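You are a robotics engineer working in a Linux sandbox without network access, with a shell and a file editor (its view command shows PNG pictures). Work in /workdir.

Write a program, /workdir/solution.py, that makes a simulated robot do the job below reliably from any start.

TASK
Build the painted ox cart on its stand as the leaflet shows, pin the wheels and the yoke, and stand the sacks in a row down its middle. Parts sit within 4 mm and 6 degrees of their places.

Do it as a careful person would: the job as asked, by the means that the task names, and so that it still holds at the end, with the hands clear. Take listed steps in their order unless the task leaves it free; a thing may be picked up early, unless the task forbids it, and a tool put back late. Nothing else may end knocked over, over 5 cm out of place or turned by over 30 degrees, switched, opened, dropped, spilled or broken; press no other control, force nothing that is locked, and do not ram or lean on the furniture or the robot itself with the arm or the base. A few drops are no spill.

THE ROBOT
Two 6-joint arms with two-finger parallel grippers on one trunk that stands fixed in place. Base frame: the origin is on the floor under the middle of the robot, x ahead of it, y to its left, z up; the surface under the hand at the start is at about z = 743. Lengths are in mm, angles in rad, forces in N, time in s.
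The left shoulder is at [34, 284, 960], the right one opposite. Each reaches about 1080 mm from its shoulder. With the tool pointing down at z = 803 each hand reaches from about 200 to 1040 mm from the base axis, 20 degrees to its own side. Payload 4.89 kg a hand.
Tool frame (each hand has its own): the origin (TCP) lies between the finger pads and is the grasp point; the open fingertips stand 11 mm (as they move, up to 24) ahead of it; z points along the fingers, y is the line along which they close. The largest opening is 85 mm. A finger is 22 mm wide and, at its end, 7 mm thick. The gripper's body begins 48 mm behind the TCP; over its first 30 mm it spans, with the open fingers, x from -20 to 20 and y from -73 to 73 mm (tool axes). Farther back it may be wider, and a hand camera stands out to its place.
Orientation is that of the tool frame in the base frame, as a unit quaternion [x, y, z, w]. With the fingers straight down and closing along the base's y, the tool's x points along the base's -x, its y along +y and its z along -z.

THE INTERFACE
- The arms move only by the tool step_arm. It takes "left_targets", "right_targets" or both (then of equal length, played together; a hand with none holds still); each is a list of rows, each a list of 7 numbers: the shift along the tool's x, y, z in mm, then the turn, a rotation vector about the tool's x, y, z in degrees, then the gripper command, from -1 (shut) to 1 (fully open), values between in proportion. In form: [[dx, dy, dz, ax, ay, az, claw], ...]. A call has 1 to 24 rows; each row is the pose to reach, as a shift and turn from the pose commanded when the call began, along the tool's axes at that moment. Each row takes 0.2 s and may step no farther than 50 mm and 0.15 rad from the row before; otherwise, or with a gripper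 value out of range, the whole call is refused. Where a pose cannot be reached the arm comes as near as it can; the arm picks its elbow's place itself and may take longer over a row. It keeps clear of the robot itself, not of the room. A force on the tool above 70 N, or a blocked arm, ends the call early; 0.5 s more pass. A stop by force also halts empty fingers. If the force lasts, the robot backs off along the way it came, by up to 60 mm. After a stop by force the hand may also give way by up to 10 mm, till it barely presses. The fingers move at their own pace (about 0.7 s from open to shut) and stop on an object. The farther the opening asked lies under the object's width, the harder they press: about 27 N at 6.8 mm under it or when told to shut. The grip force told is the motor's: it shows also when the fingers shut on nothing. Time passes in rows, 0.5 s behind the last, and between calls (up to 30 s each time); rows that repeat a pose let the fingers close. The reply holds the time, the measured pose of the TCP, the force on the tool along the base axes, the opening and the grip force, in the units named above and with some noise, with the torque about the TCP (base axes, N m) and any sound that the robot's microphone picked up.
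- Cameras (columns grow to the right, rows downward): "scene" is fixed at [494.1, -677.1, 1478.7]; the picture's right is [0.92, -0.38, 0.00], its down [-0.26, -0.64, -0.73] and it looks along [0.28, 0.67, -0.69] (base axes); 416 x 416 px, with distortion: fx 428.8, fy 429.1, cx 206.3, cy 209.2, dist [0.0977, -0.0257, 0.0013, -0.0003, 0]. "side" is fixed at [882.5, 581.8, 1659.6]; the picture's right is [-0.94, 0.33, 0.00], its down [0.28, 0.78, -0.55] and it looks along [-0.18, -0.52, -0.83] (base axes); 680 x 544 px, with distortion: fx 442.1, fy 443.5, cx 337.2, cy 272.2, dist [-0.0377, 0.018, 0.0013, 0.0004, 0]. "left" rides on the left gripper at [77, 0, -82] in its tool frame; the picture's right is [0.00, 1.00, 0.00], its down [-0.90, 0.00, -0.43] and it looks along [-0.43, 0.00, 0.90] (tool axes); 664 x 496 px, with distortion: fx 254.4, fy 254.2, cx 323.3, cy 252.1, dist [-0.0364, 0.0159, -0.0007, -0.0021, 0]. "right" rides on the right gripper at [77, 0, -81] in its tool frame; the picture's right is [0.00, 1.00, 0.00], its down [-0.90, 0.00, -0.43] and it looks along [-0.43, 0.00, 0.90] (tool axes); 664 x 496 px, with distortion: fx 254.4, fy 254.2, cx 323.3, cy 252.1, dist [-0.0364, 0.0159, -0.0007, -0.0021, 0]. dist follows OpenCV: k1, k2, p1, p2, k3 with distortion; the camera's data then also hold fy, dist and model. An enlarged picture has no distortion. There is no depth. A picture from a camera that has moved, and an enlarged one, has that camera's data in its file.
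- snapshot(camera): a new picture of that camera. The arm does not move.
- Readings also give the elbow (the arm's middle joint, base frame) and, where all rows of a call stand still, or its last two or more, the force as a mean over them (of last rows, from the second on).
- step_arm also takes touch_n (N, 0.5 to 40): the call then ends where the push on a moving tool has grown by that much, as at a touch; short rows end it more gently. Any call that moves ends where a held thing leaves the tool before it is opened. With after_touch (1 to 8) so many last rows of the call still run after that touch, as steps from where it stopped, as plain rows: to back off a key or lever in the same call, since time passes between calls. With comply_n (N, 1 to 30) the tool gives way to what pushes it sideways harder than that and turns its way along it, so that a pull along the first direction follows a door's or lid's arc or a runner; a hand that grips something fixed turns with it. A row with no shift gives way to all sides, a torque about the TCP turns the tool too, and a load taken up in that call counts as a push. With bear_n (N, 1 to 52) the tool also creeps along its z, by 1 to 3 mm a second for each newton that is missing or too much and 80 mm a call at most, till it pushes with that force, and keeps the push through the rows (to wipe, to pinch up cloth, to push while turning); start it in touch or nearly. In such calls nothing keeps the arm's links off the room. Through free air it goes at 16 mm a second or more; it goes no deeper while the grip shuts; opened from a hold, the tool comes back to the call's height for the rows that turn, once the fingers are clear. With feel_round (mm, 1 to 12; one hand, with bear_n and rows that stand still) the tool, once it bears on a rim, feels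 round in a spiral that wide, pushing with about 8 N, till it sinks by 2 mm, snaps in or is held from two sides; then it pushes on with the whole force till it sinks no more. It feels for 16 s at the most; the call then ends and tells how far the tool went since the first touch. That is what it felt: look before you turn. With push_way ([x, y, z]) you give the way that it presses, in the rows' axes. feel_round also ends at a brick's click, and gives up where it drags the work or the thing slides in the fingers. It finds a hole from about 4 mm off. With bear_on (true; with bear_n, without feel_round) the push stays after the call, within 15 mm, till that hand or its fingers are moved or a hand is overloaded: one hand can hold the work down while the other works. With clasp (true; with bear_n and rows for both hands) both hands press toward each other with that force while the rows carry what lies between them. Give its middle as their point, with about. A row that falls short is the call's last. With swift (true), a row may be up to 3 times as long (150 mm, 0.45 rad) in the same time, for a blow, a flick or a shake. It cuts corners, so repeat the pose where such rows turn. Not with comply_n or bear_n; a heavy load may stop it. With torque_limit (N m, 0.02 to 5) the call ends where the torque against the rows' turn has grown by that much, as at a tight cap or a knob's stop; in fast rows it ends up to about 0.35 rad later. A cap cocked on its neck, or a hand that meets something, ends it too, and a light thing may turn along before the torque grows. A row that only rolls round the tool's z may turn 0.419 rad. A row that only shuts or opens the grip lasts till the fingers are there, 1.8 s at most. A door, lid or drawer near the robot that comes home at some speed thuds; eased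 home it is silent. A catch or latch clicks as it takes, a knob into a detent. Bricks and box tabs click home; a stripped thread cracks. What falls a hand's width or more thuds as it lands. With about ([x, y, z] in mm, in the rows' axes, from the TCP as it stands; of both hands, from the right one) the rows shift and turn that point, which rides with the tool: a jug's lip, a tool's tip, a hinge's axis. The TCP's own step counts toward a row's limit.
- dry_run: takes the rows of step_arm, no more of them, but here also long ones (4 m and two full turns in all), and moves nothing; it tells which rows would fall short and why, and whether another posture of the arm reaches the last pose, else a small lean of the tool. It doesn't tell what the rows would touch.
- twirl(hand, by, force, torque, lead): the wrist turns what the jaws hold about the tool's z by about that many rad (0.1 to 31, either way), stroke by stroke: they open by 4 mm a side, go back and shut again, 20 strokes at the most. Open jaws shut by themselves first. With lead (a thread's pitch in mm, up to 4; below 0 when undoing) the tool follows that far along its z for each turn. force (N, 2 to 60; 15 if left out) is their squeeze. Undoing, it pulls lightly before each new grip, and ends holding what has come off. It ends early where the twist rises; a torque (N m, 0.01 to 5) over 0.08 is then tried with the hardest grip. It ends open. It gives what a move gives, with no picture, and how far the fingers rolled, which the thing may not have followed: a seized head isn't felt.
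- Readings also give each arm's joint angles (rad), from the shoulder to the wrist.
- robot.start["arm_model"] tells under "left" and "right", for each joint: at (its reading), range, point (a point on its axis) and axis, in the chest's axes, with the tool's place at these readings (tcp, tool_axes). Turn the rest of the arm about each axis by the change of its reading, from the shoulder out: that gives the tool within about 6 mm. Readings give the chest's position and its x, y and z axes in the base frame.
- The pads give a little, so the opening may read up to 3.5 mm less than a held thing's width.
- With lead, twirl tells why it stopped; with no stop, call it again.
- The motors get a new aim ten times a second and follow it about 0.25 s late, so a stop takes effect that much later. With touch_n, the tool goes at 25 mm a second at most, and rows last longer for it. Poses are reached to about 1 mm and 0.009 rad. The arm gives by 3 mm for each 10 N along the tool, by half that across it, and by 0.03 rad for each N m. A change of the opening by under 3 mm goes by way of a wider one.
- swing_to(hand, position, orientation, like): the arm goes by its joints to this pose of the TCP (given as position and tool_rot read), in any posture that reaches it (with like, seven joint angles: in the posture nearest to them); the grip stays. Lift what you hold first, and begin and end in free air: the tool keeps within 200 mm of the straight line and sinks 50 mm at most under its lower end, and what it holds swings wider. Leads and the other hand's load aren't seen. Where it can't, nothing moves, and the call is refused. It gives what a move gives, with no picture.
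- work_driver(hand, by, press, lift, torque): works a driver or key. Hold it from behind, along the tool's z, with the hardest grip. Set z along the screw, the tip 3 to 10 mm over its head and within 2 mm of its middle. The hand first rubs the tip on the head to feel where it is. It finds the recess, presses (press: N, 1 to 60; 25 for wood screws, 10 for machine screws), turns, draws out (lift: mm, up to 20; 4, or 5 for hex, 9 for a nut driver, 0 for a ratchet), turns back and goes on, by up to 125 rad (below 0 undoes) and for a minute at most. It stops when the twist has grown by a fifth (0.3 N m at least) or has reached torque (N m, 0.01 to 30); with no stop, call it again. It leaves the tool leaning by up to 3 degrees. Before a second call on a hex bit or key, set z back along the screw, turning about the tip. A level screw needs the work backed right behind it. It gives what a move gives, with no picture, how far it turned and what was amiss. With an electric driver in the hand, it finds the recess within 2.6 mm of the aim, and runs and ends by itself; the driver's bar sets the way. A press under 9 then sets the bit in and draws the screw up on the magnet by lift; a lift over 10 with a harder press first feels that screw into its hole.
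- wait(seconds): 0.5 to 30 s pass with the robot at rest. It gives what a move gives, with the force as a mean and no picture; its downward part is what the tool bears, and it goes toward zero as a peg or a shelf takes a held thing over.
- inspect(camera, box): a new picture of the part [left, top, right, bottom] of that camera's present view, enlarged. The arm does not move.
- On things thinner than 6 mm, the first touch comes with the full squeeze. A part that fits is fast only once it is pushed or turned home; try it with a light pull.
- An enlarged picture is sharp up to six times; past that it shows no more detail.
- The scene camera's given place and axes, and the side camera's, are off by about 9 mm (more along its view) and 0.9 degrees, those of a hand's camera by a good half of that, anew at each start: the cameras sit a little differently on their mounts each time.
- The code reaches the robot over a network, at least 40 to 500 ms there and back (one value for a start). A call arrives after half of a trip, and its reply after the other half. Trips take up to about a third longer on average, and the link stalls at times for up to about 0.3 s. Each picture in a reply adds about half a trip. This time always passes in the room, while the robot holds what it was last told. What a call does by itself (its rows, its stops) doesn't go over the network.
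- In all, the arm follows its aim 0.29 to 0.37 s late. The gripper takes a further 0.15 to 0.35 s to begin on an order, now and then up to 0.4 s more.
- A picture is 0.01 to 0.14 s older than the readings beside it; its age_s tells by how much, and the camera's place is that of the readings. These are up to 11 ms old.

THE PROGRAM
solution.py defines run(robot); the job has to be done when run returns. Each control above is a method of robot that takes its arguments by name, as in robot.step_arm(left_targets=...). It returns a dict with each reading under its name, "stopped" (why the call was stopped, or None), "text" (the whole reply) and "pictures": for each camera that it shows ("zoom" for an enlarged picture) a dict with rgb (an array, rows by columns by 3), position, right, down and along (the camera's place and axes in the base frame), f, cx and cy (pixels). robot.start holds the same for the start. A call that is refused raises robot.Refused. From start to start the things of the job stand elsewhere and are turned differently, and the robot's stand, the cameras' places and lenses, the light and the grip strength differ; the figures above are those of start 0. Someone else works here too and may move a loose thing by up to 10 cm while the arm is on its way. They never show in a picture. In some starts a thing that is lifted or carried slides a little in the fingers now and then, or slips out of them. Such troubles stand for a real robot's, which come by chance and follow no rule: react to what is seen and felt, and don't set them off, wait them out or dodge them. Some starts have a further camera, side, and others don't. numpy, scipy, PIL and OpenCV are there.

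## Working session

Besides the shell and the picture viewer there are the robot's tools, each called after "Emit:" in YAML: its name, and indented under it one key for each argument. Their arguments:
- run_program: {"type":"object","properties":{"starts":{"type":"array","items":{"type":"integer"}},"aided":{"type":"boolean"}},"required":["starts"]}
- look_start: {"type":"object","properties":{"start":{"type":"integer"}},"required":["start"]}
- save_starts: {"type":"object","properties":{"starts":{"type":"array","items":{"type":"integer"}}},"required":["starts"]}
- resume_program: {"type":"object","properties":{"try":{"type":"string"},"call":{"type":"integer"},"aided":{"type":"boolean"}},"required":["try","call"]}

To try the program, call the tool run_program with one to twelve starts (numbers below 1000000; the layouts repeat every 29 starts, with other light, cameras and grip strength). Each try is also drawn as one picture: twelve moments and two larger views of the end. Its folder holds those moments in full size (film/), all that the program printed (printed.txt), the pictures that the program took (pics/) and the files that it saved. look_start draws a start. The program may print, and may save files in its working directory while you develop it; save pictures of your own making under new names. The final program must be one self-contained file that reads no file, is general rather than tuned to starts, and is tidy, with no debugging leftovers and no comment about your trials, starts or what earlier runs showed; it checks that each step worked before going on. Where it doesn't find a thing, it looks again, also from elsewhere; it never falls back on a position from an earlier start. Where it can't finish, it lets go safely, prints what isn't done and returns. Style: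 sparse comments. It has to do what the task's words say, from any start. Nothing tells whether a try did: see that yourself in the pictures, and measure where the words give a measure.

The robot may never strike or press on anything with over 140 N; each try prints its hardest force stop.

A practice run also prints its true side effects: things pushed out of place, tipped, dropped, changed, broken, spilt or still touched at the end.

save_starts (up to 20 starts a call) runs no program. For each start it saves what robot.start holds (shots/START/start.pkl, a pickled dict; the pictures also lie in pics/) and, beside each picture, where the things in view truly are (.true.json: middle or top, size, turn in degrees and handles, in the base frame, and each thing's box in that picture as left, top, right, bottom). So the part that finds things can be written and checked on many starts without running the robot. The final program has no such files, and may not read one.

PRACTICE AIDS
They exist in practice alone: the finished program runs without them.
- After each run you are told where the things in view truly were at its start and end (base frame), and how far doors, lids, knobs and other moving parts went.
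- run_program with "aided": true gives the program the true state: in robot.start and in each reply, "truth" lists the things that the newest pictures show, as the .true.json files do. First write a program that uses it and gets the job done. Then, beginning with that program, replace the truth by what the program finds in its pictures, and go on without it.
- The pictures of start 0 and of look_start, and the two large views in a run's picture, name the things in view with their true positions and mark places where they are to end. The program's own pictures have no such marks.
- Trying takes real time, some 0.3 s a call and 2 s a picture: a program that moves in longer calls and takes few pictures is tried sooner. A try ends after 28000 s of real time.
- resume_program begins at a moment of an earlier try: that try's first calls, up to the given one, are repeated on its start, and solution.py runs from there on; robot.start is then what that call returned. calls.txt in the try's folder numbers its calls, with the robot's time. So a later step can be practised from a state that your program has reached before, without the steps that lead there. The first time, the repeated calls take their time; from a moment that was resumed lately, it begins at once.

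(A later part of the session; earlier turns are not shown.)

```bash
cd /workdir; for s in 138 141; do echo == $s; awk '/DROP/{n++} n>=3' runs/021_start$s/notes.txt | grep -v "seed\|review\|  fits" | cut -c1-200 | head -75; done
```

```text
== 138
286 729s DROP side 7 10 [828 44 991]
286 729s mishap
295 758s   truth [916 49 762] -121 90 off [-0.54 -0.64 1.02] tilt 90
299 772s   truth [916 49 762] -121 90 off [-0.69 -0.67 0.95] tilt 89
299 772s close side 2 [[[911 51 763] [0.86 -0.51 0.01] [0.21 0.75]]]
299 772s fallen side [828 44 992] [[911 51 763] [0.86 -0.51 0.01] [0.51 0.86 -0.01]]
312 812s drag [-21.21 -21.21 0] [-21.2 -21.7 -0.1] [1 1.8 3.8]
320 833s   truth [894 27 762] -121 90 off [-0.34 -0.72 0.54] tilt 90
320 833s close side 2 [[[889 28.95 763] [0.86 -0.51 -0] [0.66 0.82]]]
320 833s looked for side [[889 28.95 763] [0.86 -0.51 -0] [-0.44 -0.34 -0.34]]
325 856s drag [-13.86 -8 0] [-13.6 -7.8 -0] [1.2 1.1 2.6]
332 870s   truth [881 20 762] -121 90 off [-0.63 -1.18 1.18] tilt 90
332 870s close side 2 [[[876 21.48 763] [0.86 -0.51 -0] [0.8 0.25]]]
332 870s looked for side [[876 21.48 763] [0.86 -0.51 -0] [0.31 0.34 0.66]]
336 888s drag [11.31 11.31 0] [11 10 0] [-1 -0.8 5.6]
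345 909s   truth [892 29 762] -121 90 off [-0.31 -0.7 0.62] tilt 90
345 909s close side 2 [[[887 31 763] [0.86 -0.51 0] [0.85 0.34]]]
345 909s looked for side [[887 31 763] [0.86 -0.51 0] [0.32 -0.52 -0.59]]
350 932s drag [-13.86 -8 0] [-13 -7.9 -0] [1.4 1.2 3.9]
358 949s   truth [878 21 762] -121 90 off [0.37 -1.34 1.24] tilt 90
358 949s close side 2 [[[874 22.33 763] [0.86 -0.51 0] [1.01 0.3]]]
358 949s looked for side [[874 22.33 763] [0.86 -0.51 0] [-0.32 -0.74 0.61]]
363 972s drag [13.86 8 0] [13.5 7.6 -0.2] [-1.6 -1.9 4.5]
371 989s   truth [891 29 762] -121 90 off [0.07 -1.56 0.96] tilt 89
371 989s close side 2 [[[887 30 763] [0.86 -0.51 0.01] [0.87 0.36]]]
371 989s looked for side [[887 30 763] [0.86 -0.51 0.01] [-0.8 0.17 -0.31]]
376 1014s drag [-13.86 -8 0] [-13.1 -7.2 -0] [2.3 1.3 5.3]
383 1028s   truth [877 21 762] -121 90 off [-0.62 -0.6 0.85] tilt 90
383 1028s close side 2 [[[872 23.07 763] [0.86 -0.51 -0.01] [1.6 0.92]]]
383 1028s looked for side [[872 23.07 763] [0.86 -0.51 -0.01] [-1.59 0.18 -0.03]]
387 1046s drag [13.86 8 0] [13.9 8.2 -0.2] [-2.2 -0.1 3.5]
394 1061s   truth [890 28 762] -121 90 off [0.02 -1.27 1.25] tilt 90
394 1061s close side 2 [[[885 29.39 763] [0.86 -0.51 -0] [1.94 0.36]]]
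394 1061s looked for side [[885 29.39 763] [0.86 -0.51 -0] [-0.27 -1.88 0.38]]
398 1080s drag [-13.86 -8 0] [-12.8 -8 -0.1] [0.6 1.2 3.7]
405 1095s   truth [876 20 762] -121 90 off [-0.32 -0.91 1.1] tilt 90
405 1095s close side 2 [[[871 21.76 763] [0.86 -0.51 -0] [1.58 0.21]]]
405 1095s looked for side [[871 21.76 763] [0.86 -0.51 -0] [-1.53 0.37 -0.14]]
409 1112s drag [13.86 8 0] [14.1 7.7 0.2] [-1.4 -1 3.8]
417 1132s   truth [890 28 762] -121 90 off [-0.17 0.29 -0.27] tilt 90
417 1132s close side 2 [[[885 31 762] [0.86 -0.51 0] [2.06 0.79]]]
417 1132s looked for side [[885 31 762] [0.86 -0.51 0] [0.06 1.51 -1.4]]
423 1158s drag [-11.31 -11.31 0] [-10.8 -10.9 -0] [0.5 1 3.5]
430 1174s   truth [879 17 762] -121 90 off [-1.04 -1.58 0.88] tilt 90
430 1174s close side 2 [[[873 18.11 763] [0.86 -0.51 -0.01] [2.53 0.87]]]
430 1174s looked for side [[873 18.11 763] [0.86 -0.51 -0.01] [-1.07 -1.96 1.2]]
434 1192s drag [11.31 11.31 0] [11.4 11 -0.2] [0.3 -1.5 3.6]
441 1204s   truth [888 26 762] -121 90 off [-0.24 -0.39 1.16] tilt 90
441 1204s close side 2 [[[883 28.28 763] [0.86 -0.51 0] [1.83 0.49]]]
441 1204s looked for side [[883 28.28 763] [0.86 -0.51 0] [-1.61 -0.83 0.25]]
445 1223s drag [-13.86 -8 0] [-12.7 -8.2 0.1] [1.7 0.2 3.9]
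452 1237s   truth [875 18 762] -121 90 off [0.33 -0.35 -0.37] tilt 90
452 1237s close side 2 [[[871 20.33 762] [0.86 -0.51 0.01] [1.6 0.45]]]
452 1237s looked for side [[871 20.33 762] [0.86 -0.51 0.01] [0.27 0.25 -1.56]]
456 1254s drag [13.86 8 0] [13.9 7.8 -0.2] [-0.7 1.5 1.9]
464 1275s   truth [888 25 762] -121 90 off [-0.1 0.22 -0.09] tilt 90
464 1275s close side 2 [[[883 27.88 762] [0.86 -0.51 -0] [1.4 0.53]]]
464 1275s looked for side [[883 27.88 762] [0.86 -0.51 -0] [-1.34 -0.25 0.32]]
470 1303s drag [-13.86 -8 0] [-12.8 -7.8 -0.2] [0.7 1 3.7]
477 1319s   truth [874 17 762] -121 90 off [-0.21 -0.55 0.41] tilt 90
477 1319s close side 2 [[[869 19.12 762] [0.86 -0.51 0] [1.69 0.87]]]
477 1319s looked for side [[869 19.12 762] [0.86 -0.51 0] [-1.3 -0.95 0.49]]
481 1338s drag [13.86 8 0] [13.4 8.9 -0.1] [-0.9 -0.2 3.7]
490 1360s   truth [887 24 762] -121 90 off [-0.2 -1.13 0.84] tilt 89
490 1360s close side 2 [[[882 25.52 763] [0.86 -0.51 0.01] [2.56 0.66]]]
490 1360s looked for side [[882 25.52 763] [0.86 -0.51 0.01] [-0.4 -2.5 0.39]]
494 1377s drag [-13.86 -8 0] [-13.2 -7.7 -0.3] [1.2 1.8 2.8]
502 1394s   truth [873 16 762] -121 90 off [0.79 -0.73 0.95] tilt 89
502 1394s close side 2 [[[869 17.93 763] [0.86 -0.51 0.01] [0.25 0.14]]]
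502 1394s looked for side [[869 17.93 763] [0.86 -0.51 0.01] [0.2 0.11 0.11]]
507 1416s drag [13.86 8 0] [13.6 7.1 -0.2] [-1.4 -1 4.6]
514 1429s   truth [887 24 762] -121 90 off [-0.1 -0.71 0.47] tilt 90
514 1429s close side 2 [[[882 25.95 762] [0.86 -0.51 0] [1.14 0.41]]]
514 1429s looked for side [[882 25.95 762] [0.86 -0.51 0] [-0.49 0.92 -0.45]]
519 1449s drag [-25.98 -15 0] [-25.2 -15.1 -7.9] [0.3 0.9 3.1]
== 141
262 688s DROP gate 27 30 [780 -56 992]
262 688s mishap
272 712s   truth [938 149 746] 84 90 off [-2.76 -0.82 -0.04] tilt 90
276 725s   truth [938 149 746] 84 90 off [-2.26 0.08 0.24] tilt 90
276 725s close gate 2 [[[941 149 746] [-0.99 0.1 -0] [1.05 0.38]]]
276 725s fallen gate [780 -56 992] [[941 149 746] [-0.99 0.1 -0] [-0.1 -0.99 -0]]
290 767s drag [30 52 0] [30 53 -0.1] [0.2 -0.2 5.5]
298 784s   truth [963 188 746] 81 90 off [-1.08 0.61 1.16] tilt 90
298 784s close gate 2 [[[967 188 747] [-0.99 0.15 0.01] [14.19 3]]]
300 791s   truth [963 188 746] 81 90 off [-0.82 -0.82 0.24] tilt 90
300 791s close gate 3 [[[967 186 746] [-0.99 0.15 0] [15.46 2.78]]]
300 791s looked for gate [[967 186 746] [-0.99 0.15 0] [-3.59 -15.04 -0.04]]
306 818s drag [11.31 11.31 0] [11.3 10.1 -0.1] [-1.2 -2.1 5.4]
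313 834s   truth [972 196 746] 81 90 off [-1.41 -1.08 0.19] tilt 90
313 834s close gate 2 [[[976 194 746] [-0.99 0.15 -0] [3.73 0.32]]]
313 834s looked for gate [[976 194 746] [-0.99 0.15 -0] [-2.89 -2.35 -0.02]]
317 850s drag [4.14 15.45 0] [4.2 15.5 -0.1] [-1.1 -1 4.8]
325 867s   truth [977 209 746] 81 90 off [-1.88 -1.08 1.36] tilt 90
325 867s close gate 2 [[[980 207 747] [-0.99 0.15 0.01] [2.77 0.82]]]
325 867s looked for gate [[980 207 747] [-0.99 0.15 0.01] [0.33 -2.51 1.13]]
329 884s drag [-4.14 -15.45 0] [-4.2 -14.7 -0.3] [-0.9 1.5 4.5]
338 904s   truth [973 196 746] 81 90 off [-1.01 -1.29 0.02] tilt 90
338 904s close gate 2 [[[977 194 746] [-0.99 0.15 0] [2.26 0.73]]]
338 904s looked for gate [[977 194 746] [-0.99 0.15 0] [1.07 1.49 -1.31]]
343 923s drag [4.14 15.45 0] [3.9 14.8 -0.3] [-1.3 -0.8 4.2]
351 941s   truth [977 208 746] 81 90 off [-1.65 0.36 1.1] tilt 90
351 941s close gate 2 [[[980 208 747] [-0.99 0.16 0.01] [1.69 0.73]]]
351 941s looked for gate [[980 208 747] [-0.99 0.16 0.01] [-0.55 -1.2 1.06]]
356 961s drag [-0 -16 0] [0.5 -15 -0.2] [0.9 1.6 3.1]
363 974s   truth [977 194 746] 81 90 off [-0.5 0.79 -0.27] tilt 90
363 974s close gate 2 [[[981 194 746] [-0.99 0.15 0] [2.1 0.57]]]
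363 974s looked for gate [[981 194 746] [-0.99 0.15 0] [0.65 1.47 -1.35]]
367 992s drag [-4.14 15.45 0] [-4.3 14.5 0.1] [0.2 -1.8 3.2]
376 1015s   truth [975 206 746] 81 90 off [-1.51 -0.22 1.03] tilt 89
376 1015s close gate 2 [[[978 205 747] [-0.99 0.16 0.01] [3.97 1.18]]]
376 1015s looked for gate [[978 205 747] [-0.99 0.16 0.01] [1.29 -3.55 1.24]]
381 1035s drag [4.14 -15.45 0] [4.2 -15.1 0.1] [0.3 1.4 4.9]
388 1047s   truth [979 193 746] 81 90 off [-1.27 -1.13 0.09] tilt 90
388 1047s close gate 2 [[[983 191 746] [-0.99 0.16 0] [1.5 0.88]]]
388 1047s looked for gate [[983 191 746] [-0.99 0.16 0] [0.05 1.22 -0.88]]
393 1068s drag [0 16 0] [0.1 15.7 0.1] [-0.4 -0.9 3.4]
401 1087s   truth [979 205 746] 81 90 off [-1.25 -0.17 0.18] tilt 90
401 1087s close gate 2 [[[983 204 746] [-0.99 0.16 -0] [2.75 0.32]]]
401 1087s looked for gate [[983 204 746] [-0.99 0.16 -0] [-0.09 -2.75 0.11]]
405 1103s drag [-8 -13.86 0] [-7.7 -13.5 0.1] [1.1 1.3 3.3]
412 1117s   truth [973 193 746] 81 90 off [-0.77 -0.83 0.11] tilt 90
412 1117s close gate 2 [[[977 191 746] [-0.99 0.16 -0] [2.34 0.06]]]
412 1117s looked for gate [[977 191 746] [-0.99 0.16 -0] [2.18 0.84 -0.07]]
417 1137s drag [0 16 0] [0.1 15.2 -0.1] [0.2 -1.5 3.1]
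425 1155s   truth [974 207 746] 81 90 off [-1.94 0.52 0.84] tilt 90
425 1155s close gate 2 [[[977 207 747] [-0.99 0.16 0] [0.78 0.17]]]
425 1155s looked for gate [[977 207 747] [-0.99 0.16 0] [-0.27 0.16 0.72]]
429 1173s drag [-0 -16 0] [0.4 -16.1 0] [0.1 1.8 4.4]
438 1195s   truth [974 194 746] 81 90 off [-0.89 -1.64 0.39] tilt 90
438 1195s close gate 2 [[[978 192 746] [-0.99 0.16 0] [1.23 0.85]]]
438 1195s looked for gate [[978 192 746] [-0.99 0.16 0] [0.65 0.93 -0.46]]
444 1221s drag [-4.14 15.45 0] [-4.2 14.8 -0.1] [-0.3 -1.7 3.5]
451 1234s   truth [971 206 746] 81 90 off [-1.35 0.44 0.23] tilt 90
451 1234s close gate 2 [[[975 206 746] [-0.99 0.16 0.01] [1.04 0.99]]]
451 1234s looked for gate [[975 206 746] [-0.99 0.16 0.01] [0.74 -0.71 -0.18]]
455 1252s drag [-0 -16 0] [-0.1 -15.2 -0.1] [-0.7 1 3.9]
463 1268s   truth [972 192 746] 81 90 off [-1.86 0.71 1.41] tilt 90
463 1268s close gate 2 [[[975 192 747] [-0.99 0.16 0.01] [1.95 0.32]]]
463 1268s looked for gate [[975 192 747] [-0.99 0.16 0.01] [0.59 1.44 1.18]]
468 1288s drag [13.86 8 0] [13.4 7.5 0] [-1.6 -0.2 4.6]
476 1305s   truth [984 197 746] 81 90 off [-1.9 0.28 1.08] tilt 90
476 1305s close gate 2 [[[987 196 747] [-0.99 0.16 0.01] [3.26 0.57]]]
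476 1305s looked for gate [[987 196 747] [-0.99 0.16 0.01] [-1.43 -2.9 -0.34]]
480 1321s drag [-11.31 11.31 0] [-10.7 11 0] [0.9 -1.3 3.6]
488 1340s   truth [973 209 746] 81 90 off [-1.1 -0.54 0.76] tilt 90
488 1340s close gate 2 [[[977 208 747] [-0.99 0.16 0] [0.59 0.68]]]
488 1340s looked for gate [[977 208 747] [-0.99 0.16 0] [0.49 0.14 -0.29]]
493 1360s drag [8 -13.86 0] [7.9 -13.1 -0.1] [-1.1 1.6 3.8]
501 1378s   truth [981 198 746] 81 90 off [-1.53 -0.08 1.31] tilt 90
501 1378s close gate 2 [[[984 197 747] [-0.99 0.16 0] [2.64 0.18]]]
```

View /workdir/runs/021_start138/film.png

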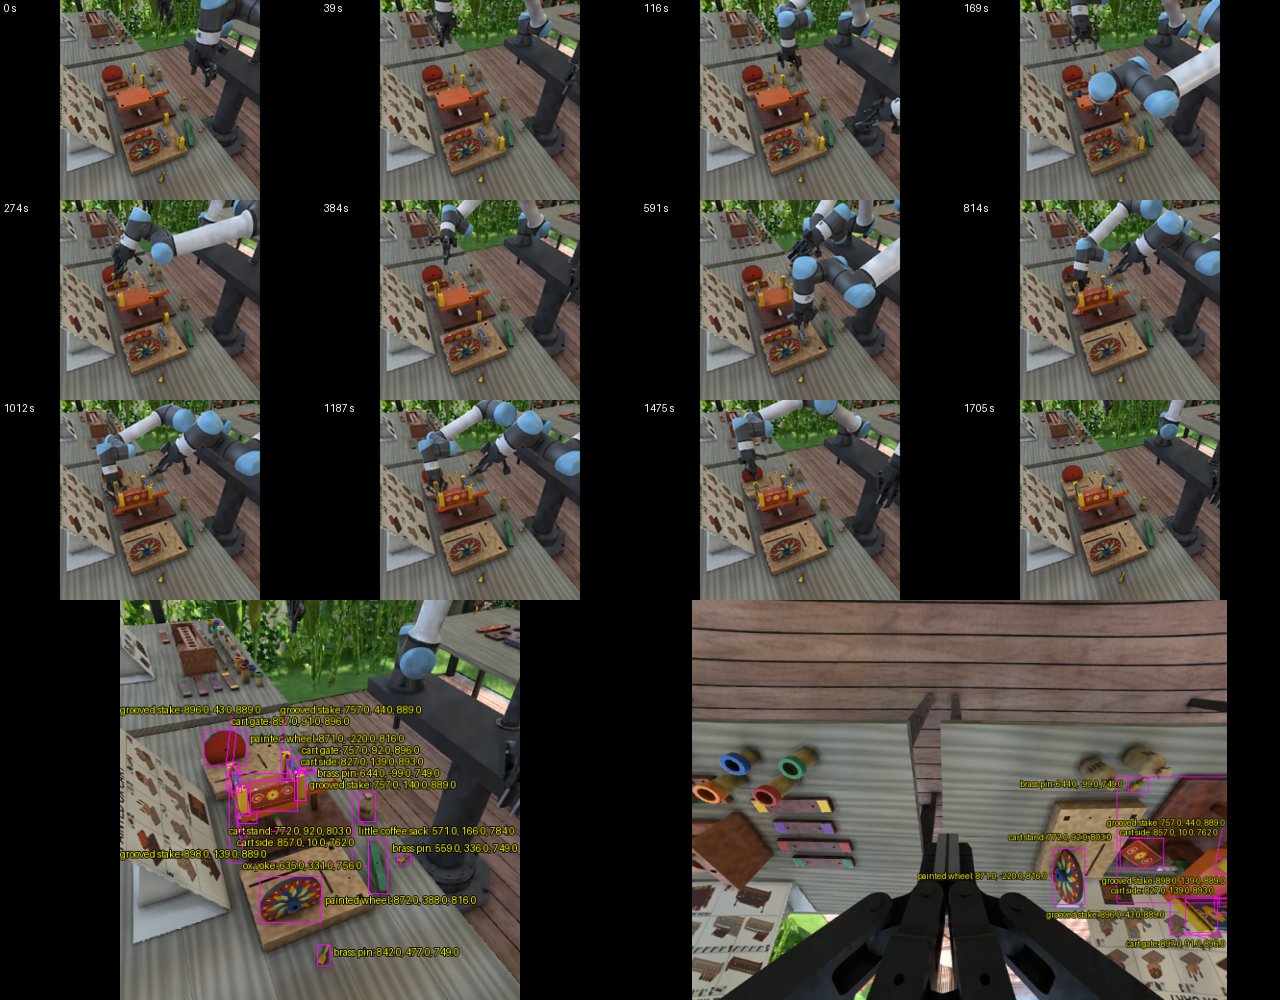

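```bash
cd /workdir && cp final_020.py solution.py && ls && cat build.sh && wc -l src/* && cat src/h_plan.py
```

```text
__pycache__
alltruth.py
base.py
build.sh
calls.py
colours.pkl
dev.py
devlog.py
drops.py
ed.py
ev.py
final_020.py
fits_side.pkl
ge.py
gt.py
kin.py
last.py
mock.py
mockp.py
mont.py
phys.py
pics
pp.py
py
rp.py
runs
sd.py
search_index.pkl
shots
sl.py
solution.py
src
src_013
src_014
src_015a
src_015b
src_016
src_017
src_018
src_019
src_020
src_021
st.py
start0
states.py
summ.py
surveys.py
sv3.py
sweeponly.py
wheels.py
xp.py
#!/bin/bash
# build.sh dev [extra.py] | final
cd /workdir
if [ "$1" = final ]; then cat src/*.py | grep -v '#dev$' > solution.py; else cat src/*.py $2 devlog.py > solution.py; fi
python3 -m py_compile solution.py && wc -l solution.py
    83 src/a_head.py
    95 src/b_mesh.py
   181 src/c_view.py
   352 src/d_parts.py
   326 src/e_arm.py
   285 src/f_seek.py
   325 src/g_cell.py
   314 src/h_plan.py
   372 src/i_build.py
   354 src/j_run.py
  2687 total
# ---------------------------------------------------------------- choosing grasps

BACK, STAGE, HOVER, RISE = 65.0, 30.0, 3.5, 30.0
GAPS = (6.0, 3.5, 2.0)
SET_DOWN, HAND_OVER, AIMLESS = 5.0, 10.0, 45.0
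Stance = collections.namedtuple('Stance', 'cost spin gap drop')
Plan = collections.namedtuple('Plan', 'cost arm grasp take direct aside', defaults=[0 * UP])
Meeting = collections.namedtuple('Meeting', 'cost place grasp stance')
Step = collections.namedtuple('Step', 'cost seat meeting')
NO_STANCE = Stance(np.inf, SAME, 0, 0)
NO_PLAN = Plan(np.inf, None, None, NO_STANCE, False)
NO_MEETING = Meeting(np.inf, None, None, NO_STANCE)
NO_STEP = Step(np.inf, None, None)


def way_out(seat):
    """The way in which a part leaves its seat, and how far it goes till it is free."""
    if seat.parent is None:
        return UP, 0.0
    if seat.parent.kind is STAND:
        return seat.at[:3, 2], seat.kind.travel
    return UP, max(0.0, -apply(seat.local, seat.kind.mesh.tris)[..., 2].min())


def approach(T):
    return [T @ shift(z=-d) for d in (0, 12, 30, BACK)]


def passage(arm, room, poses, width, limit):
    """The cost of tight gaps and awkward postures at these tool poses; endless if over the limit."""
    cost = 0.0
    for T in poses:
        q = arm.joints(T)
        gap = 0 if q is None else room.clearance(arm.balls(q, width, NO_LOAD))
        cost += np.inf if gap < 0.2 else 1 / (gap + 0.5) + strain(q) / 8
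        if cost >= limit:
            return np.inf
    return cost


def best_stance(arm, room, hold, width, seat, drops=(0,)):
    """How best to have the tool at hold, in the frame of a part that is at seat, and to get there and away."""
    out, travel = way_out(seat)
    hover = out * (travel + HOVER)
    options = []
    for spin, drop in itertools.product(seat.kind.same, drops):
        T = moved(seat.at, out * drop) @ spin @ hold
        q = arm.joints(T) if T[2, 2] < 0.2 and abs(T[2, 1]) < 0.93 else None
        if q is not None:
            options.append((strain(q) + 4 * abs(T[2, 1]) + drop / 3 + 0.1 * abs(q[5]), spin, drop, T))
    best, fitting = NO_STANCE, 0
    for cost, spin, drop, T in sorted(options, key=by_cost):
        if cost >= best.cost or fitting >= 4:
            break
        way = [moved(T, k * (hover - out * drop)) for k in (0, 0.5, 1)]
        cost += passage(arm, room, way + [arm.raised(way[-1], RISE)], width, best.cost - cost)
        fitting += np.isfinite(best.cost) and np.isfinite(cost)
        for gap in GAPS:
            total = cost + (GAPS[0] - gap) / 3
            if total < best.cost:
                total += passage(arm, room, approach(T), width + 2 * gap, best.cost - total)
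                best = min(best, Stance(total, spin, gap, drop), key=by_cost)
    return best


def hands_gap(giving, giving_span, taking, taking_span):
    """The least gap between two hands while one comes to a part and the other leaves it."""
    a, b = (hand_balls(round(span + 2 * GAPS[0])) for span in (giving_span, taking_span))
    gap = np.inf
    for A, B in [(giving, T) for T in approach(taking)] + [(T, taking) for T in approach(giving)[1:]]:
        gap = min(gap, gap_between(carry(A, a), carry(B, b)))
        if gap < 0:
            break
    return gap


class Planner:
    """Plans the moves of one part while nothing else moves."""

    def __init__(self, cell, part):
        self.cell, self.part, self.kind = cell, part, part.kind
        self.room = cell.room(without=[part])
        self.take, self.put, self.move, self.meeting = map(functools.lru_cache(None), (self.take, self.put, self.move, self.meeting))

    def slides(self, shifts):
        """Whether the part gets no nearer to anything than it is, when so shifted."""
        skin = carry(self.part.at, np.insert(self.kind.skin[0], 3, 0, axis=1))
        tight = np.maximum(np.minimum(self.room.gaps(skin)[:-1], 0.5) - 1.5, -0.85 * self.room.half.min(1))
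        return all(np.all(self.room.gaps(carry(pose(d), skin))[:-1] > tight) for d in shifts)

    def covered(self):
        return self.part.parent is None and not self.slides(np.outer(np.arange(5, 61, 8), UP))

    def take(self, arm, grasp, lie):
        stance = NO_STANCE if lie is self.part and self.covered else best_stance(arm, self.room, grasp.T, grasp.span, lie)
        return stance._replace(cost=stance.cost + 4 * self.cell.missed[arm, grasp])

    def put(self, arm, grasp, seat):
        if seat.parent and not grasp.mounts:
            return NO_STANCE
        return best_stance(arm, self.room, grasp.settled, grasp.span, seat, self.kind.drops if seat.parent else (0,))

    def move(self, lie, seat):
        """The best way to take the part from where it lies to a seat in one grasp."""
        best = NO_PLAN
        for grasp, arm in itertools.product(self.kind.grasps, self.cell.arms):
            if grasp.cost < best.cost and grasp.mounts:
                take = self.take(arm, grasp, lie)
                if grasp.cost + take.cost < best.cost:
                    best = min(best, Plan(grasp.cost + take.cost + self.put(arm, grasp, seat).cost, arm, grasp, take, True), key=by_cost)
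        return best

    def places(self):
        """Points on the table with room for the part, the roomiest first."""
        low, high = self.cell.low, self.cell.high
        P = fill([block(low[0] + 60, self.cell.leaflet.at[0, 3] - 160, low[1] + 100, high[1] - 100, TABLE, TABLE)], 20)
        free = depth_in([b for t in self.cell.things if t is not self.part for b in t.blocks()], P + 14 * UP) - self.kind.radius
        edge = np.min([P[:, 0] - low[0], P[:, 1] - low[1], high[1] - P[:, 1]], 0)
        rank = np.where(free > 6, np.minimum(free, 70) - 0.08 * np.abs(P[:, 1]) + 0.4 * np.minimum(edge, 140), -np.inf)
        places = []
        while len(places) < 8 and np.isfinite(rank.max()):
            places.append(P[rank.argmax()])
            rank[np.linalg.norm(P - places[-1], axis=1) < 90] = -np.inf
        return places

    def spots(self):
        """The ways to lay the part on those places."""
        spots = []
        for p, rest, yaw in itertools.product(self.places, self.kind.rests, turns(8)):
            spots.append(Thing(self.kind, moved(yaw @ rest, p - apply(yaw @ rest, self.kind.mesh.middle) * (1, 1, 0))))
        return spots

    def set_down(self, arm, grasp, seat, limit):
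        """The best spot for the held part, from which it can go on to the seat."""
        best = Step(limit, None, None)
        if limit > SET_DOWN + 4:
            spots = sorted(((SET_DOWN + self.put(arm, grasp, spot).cost + self.cell.variety * self.cell.chance.random(), spot)
                            for spot in self.spots), key=by_cost)
            for cost, spot in spots[:24]:
                if cost + 3 < best.cost:
                    best = min(best, Step(cost + min(self.move(spot, seat).cost, AIMLESS), spot, None), key=by_cost)
        return best

    def meeting_points(self):
        """Points in the air: over free places near the middle or, failing that, high over the table's front."""
        places = sorted(self.places, key=lambda p: abs(p[1]) // 300)[:3]
        front = [np.array([self.cell.low[0] + 100, y, TABLE + 330]) for y in (0, 150, -150)]
        return [(0.15 * k, p + height * UP) for k, (p, height) in enumerate(itertools.product(places, (170, 260)))] + [(3, p) for p in front]

    def meeting_place(self, giver, giving, taking, spans):
        """The best (cost, pose) of the part in the air for the two tool poses in its frame."""
        a, b = giving[:3, 2], taking[:3, 2]
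        y = unit(b - a) * giver.side
        z = unit(np.cross(np.cross(y, -a - b + 0.01 * giving[:3, 0]), y))
        frame = inv(pose((giving + taking)[:3, 3] / 2, np.c_[np.cross(y, z), y, z]))
        arms, options = (giver, self.cell.other(giver)), []
        for pitch, yaw, roll in itertools.product((0, -40, -80, 40, 90, -130, 180), (0, 35, -35), (0, 25, -25)):
            for cost, p in self.meeting_points:
                place = pose(p) @ turn('z', yaw) @ turn('x', roll) @ turn('y', pitch) @ frame
                qs = [arm.joints(place @ T) for arm, T in zip(arms, (giving, taking))]
                if all(q is not None for q in qs):
                    options.append((cost + sum(map(strain, qs)) + (abs(pitch) + abs(yaw) + abs(roll)) / 100, place, qs))
        for cost, place, qs in sorted(options, key=by_cost)[:25]:
            balls = [arm.balls(q, span, NO_LOAD) for arm, q, span in zip(arms, qs, spans)]
            q = arms[1].joints(place @ taking @ shift(z=-BACK - STAGE))
            if q is None or gap_between(padded(arms[1].balls(q, spans[1] + 12)), padded(giver.balls(qs[0], spans[0], NO_LOAD))) < 22:
                continue
            if min(gap_between(padded(a)[:Arm.LINK_BALLS], padded(b)) for a, b in (balls, balls[::-1])) > 24:
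                tight = sum(passage(arm, self.room, approach(place @ T), span, 1) for arm, T, span in zip(arms, (giving, taking), spans))
                if np.isfinite(tight) and min(map(self.room.clearance, balls)) > 20:
                    return cost + tight, place
        return np.inf, None

    def meeting(self, giver, given, grasp):
        """How the other hand can take the part over with this grasp."""
        options = []
        for spin in self.kind.same[::3 if self.kind.round else 1]:
            taking = spin @ grasp.T
            if angle(given.settled[:3, 2], taking[:3, 2]) > 55:
                gap = hands_gap(given.settled, given.span, taking, grasp.span)
                if gap > 4:
                    options.append((12 / min(gap, 20), spin, taking))
        for tight, spin, taking in sorted(options, key=by_cost)[:2]:
            cost, place = self.meeting_place(giver, given.settled, taking, (given.span, grasp.span))
            if place is not None:
                return Meeting(tight + cost, place, grasp, Stance(0, spin, GAPS[0], 0))
        return NO_MEETING

    def onward(self, arm, grasp, seat, limit=np.inf, passes=2, mount=True):
        """The best next step with the held part: into the seat, onto the table or into the other hand."""
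        best = Step(limit, None, None)
        if mount:
            best = min(best, Step(grasp.cost + 2 * self.put(arm, grasp, seat).cost, seat, None), key=by_cost)
        best = min(best, self.set_down(arm, grasp, seat, best.cost), key=by_cost)
        taker = self.cell.other(arm)
        for left, other in itertools.product(range(passes), self.kind.grasps):
            cost = HAND_OVER + other.cost
            if other.mounts and cost + left * HAND_OVER + 3 < best.cost:
                cost += 2 * self.put(taker, other, seat).cost + other.cost if left == 0 else 0
                meeting = self.meeting(arm, grasp, other) if cost < best.cost else NO_MEETING
                cost += meeting.cost
                if left and cost < best.cost:
                    cost += self.onward(taker, other, seat, best.cost - cost, left).cost
                best = min(best, Step(cost, None, meeting), key=by_cost)
        return best if best.cost < limit else NO_STEP

    def lifts(self):
        """The plans that just pick the part up, the best first."""
        plans = [NO_PLAN]
        for grasp, arm in itertools.product(self.kind.grasps, self.cell.arms):
            take = self.take(arm, grasp, self.part)
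            plans.append(Plan(grasp.cost + take.cost + self.cell.variety * self.cell.chance.random(), arm, grasp, take, False))
        return sorted(plans, key=by_cost)

    def detour(self, seat, limit):
        """The best first grasp for a way to the seat on which the part is grasped anew."""
        best = NO_PLAN._replace(cost=limit)
        for passes, plan in itertools.product((0, 1, 2), self.lifts()[:14]):
            if plan.cost + passes * (HAND_OVER + 5) < best.cost:
                step = self.onward(plan.arm, plan.grasp, seat, best.cost - plan.cost, passes, mount=False)
                best = min(best, plan._replace(cost=plan.cost + step.cost), key=by_cost)
        return best

    def pinches(self):
        """Grasps (cost, grasp, gap) for which the hand has room, drawn at random and mostly steep and shallow."""
        kind, at, chance = self.kind, self.part.at, self.cell.chance
        room = [b for b in self.cell.blocks(without=[self.part]) if depth_in([b], self.part.centre[None])[0] < 200 + kind.radius]
        drawn = collections.defaultdict(list)
        for tilt, share, across, luck in chance.uniform((-180, 0, -9, 0), (180, 1, 9, 1), (45000, 4)):
            (frame, width), spin, gap = (each[chance.integers(len(each))] for each in (kind.waists, kind.same, (1.5, 1.5, 3, 5)))
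            depth = 2 + 11 * share ** 2
            grasp = Grasp(spin @ frame, tilt, width, depth, across)
            T = at @ grasp.T
            if T[2, 2] < 0 and abs(T[2, 1]) < 0.93 and luck < 0.25 + T[2, 2] ** 8:
                grasp.cost = 8 + 2 * abs(T[2, 1]) + 6 / depth + 2 / gap + np.linalg.norm(T[:3, 3] - self.part.centre) / 40
                grasp.mounts = False
                drawn[round(width + 2 * gap)].append((grasp, gap, T))
        options = []
        for opening, group in drawn.items():
            for balls, blocks in itertools.product((hand_balls(opening)[::7], hand_balls(opening)), (room, self.part.blocks())):
                poses = np.reshape([T for *_, T in group], (-1, 4, 4))
                P = balls[:, :3] @ poses[:, :3, :3].swapaxes(1, 2) + poses[:, None, :3, 3]
                gaps = depth_in(blocks, P.reshape(-1, 3)).reshape(-1, len(balls)) - balls[:, 3]
                group = list(itertools.compress(group, gaps.min(1) > 0.3))
            options += [(grasp.cost, grasp, gap) for grasp, gap, _ in group]
        return sorted(options, key=by_cost)

    def way_aside(self, arm, grip, width):
        """How far the hand has to draw the part aside before it can lift it, or None."""
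        back = unit(-grip[:3, 2] * (1, 1, 0))
        for far, side in [(0, 0), *itertools.product((30, 60, 100, 140), (0, 35, -35, 70, -70))]:
            way = far * turn('z', side)[:3, :3] @ back
            shifts = [*(np.linspace(0, way, far // 10 + 1) + HOVER * UP), *(way + np.outer(np.arange(10, 61, 10), UP))]
            if self.slides(shifts) and np.isfinite(passage(arm, self.room, [moved(grip, d) for d in shifts], width, 20)):
                return way
        return None

    def rescue(self):
        """A rough grasp on a part that lies awkwardly, good enough to bring it into the open."""
        options = []
        for (cost, grasp, gap), arm in itertools.product(self.pinches()[:150], self.cell.arms):
            cost += passage(arm, self.room, approach(self.part.at @ grasp.T), grasp.width + 2 * gap, 5)
            options.append(Plan(cost, arm, grasp, Stance(0, SAME, gap, 0), False))
        for plan in sorted((plan for plan in options if np.isfinite(plan.cost)), key=by_cost)[:25]:
            way = self.way_aside(plan.arm, self.part.at @ plan.grasp.T, plan.grasp.width)
            if way is not None:
                return plan._replace(aside=way)
        return NO_PLAN

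    def touches(self):
        """Poses (cost, arm, pose) in which the shut fingertips rest on top of the part."""
        blocks, tips = self.part.blocks(), hand_balls(0)
        P = self.cell.chance.permutation(fill(blocks, 8, 5))[:14]
        for _ in range(60):
            P = P + 1.5 * UP * (depth_in(blocks, P) < 0)[:, None]
        options = []
        for p, (tilt, azimuths), roll in itertools.product(P, ((0, 1), (30, 8), (55, 8), (70, 8)), turns(4)):
            for yaw, arm in itertools.product(turns(azimuths), self.cell.arms):
                T = pose(p) @ yaw @ turn('y', 180 - tilt) @ roll @ shift(z=-finger_reach(0))
                T = moved(T, (p[2] - lowest(carry(T, tips))) * UP)
                cost = passage(arm, self.room, [T] + approach(moved(T, 8 * UP))[2:], 0, 1.0)
                if np.isfinite(cost) and Room(blocks).clearance(carry(moved(T, 8 * UP), tips)) > 2:
                    options.append((cost + tilt / 60 + np.linalg.norm(p - self.part.centre) / 40, arm, T))
        return sorted(options, key=by_cost)

    def dragging(self):
        """The arm, its pose and the way to draw the part into the open, or None."""
        skin = apply(self.part.at, self.kind.skin[0])
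        walls = [b for b in self.cell.blocks(without=[self.part]) if fill([b], 1e4)[:, 2].max() > skin[:, 2].min() + 4]
        ways = []
        for yaw, far in itertools.product(turns(24), (16, 30, 60, 100, 150, 210)):
            way = far * yaw[:3, 0]
            end = self.part.centre + way
            on_table = np.all((end > self.cell.low + 60)[:2] & (end < self.cell.high - 60)[:2])
            if on_table and self.slides(np.linspace(0, way, far // 8 + 1)[1:]):
                free = min(depth_in(walls, skin + way).min(), 30) + self.room.clearance(chain(end + 70 * UP, end + 170 * UP, 50, 20)) / 2
                ways.append((0.05 * far + 0.2 * max(np.hypot(*end[:2]) - 820, 0) - free + 2 * self.cell.variety * self.cell.chance.random(), way))
        for (_, way), (_, arm, T) in itertools.product(sorted(ways, key=by_cost)[:20], self.touches()[:60]):
            poses = [moved(T, d) for d in np.linspace(way, 0, int(np.linalg.norm(way) / 20) + 1)] + approach(moved(T, way + 8 * UP))[2:]
            if np.isfinite(passage(arm, self.room, poses, 0, 0.4 * len(poses))):
                return arm, T, way
        return None


def share_out(planners, seats):
    """The planner of that part for the first seat which leaves the easiest parts for the other seats."""
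    cost = lambda order: sum(min(planner.move(planner.part, seat).cost, 40 - k) for k, (planner, seat) in enumerate(zip(order, seats)))
    return min(itertools.permutations(planners, min(len(planners), len(seats))), key=cost)[0]
```

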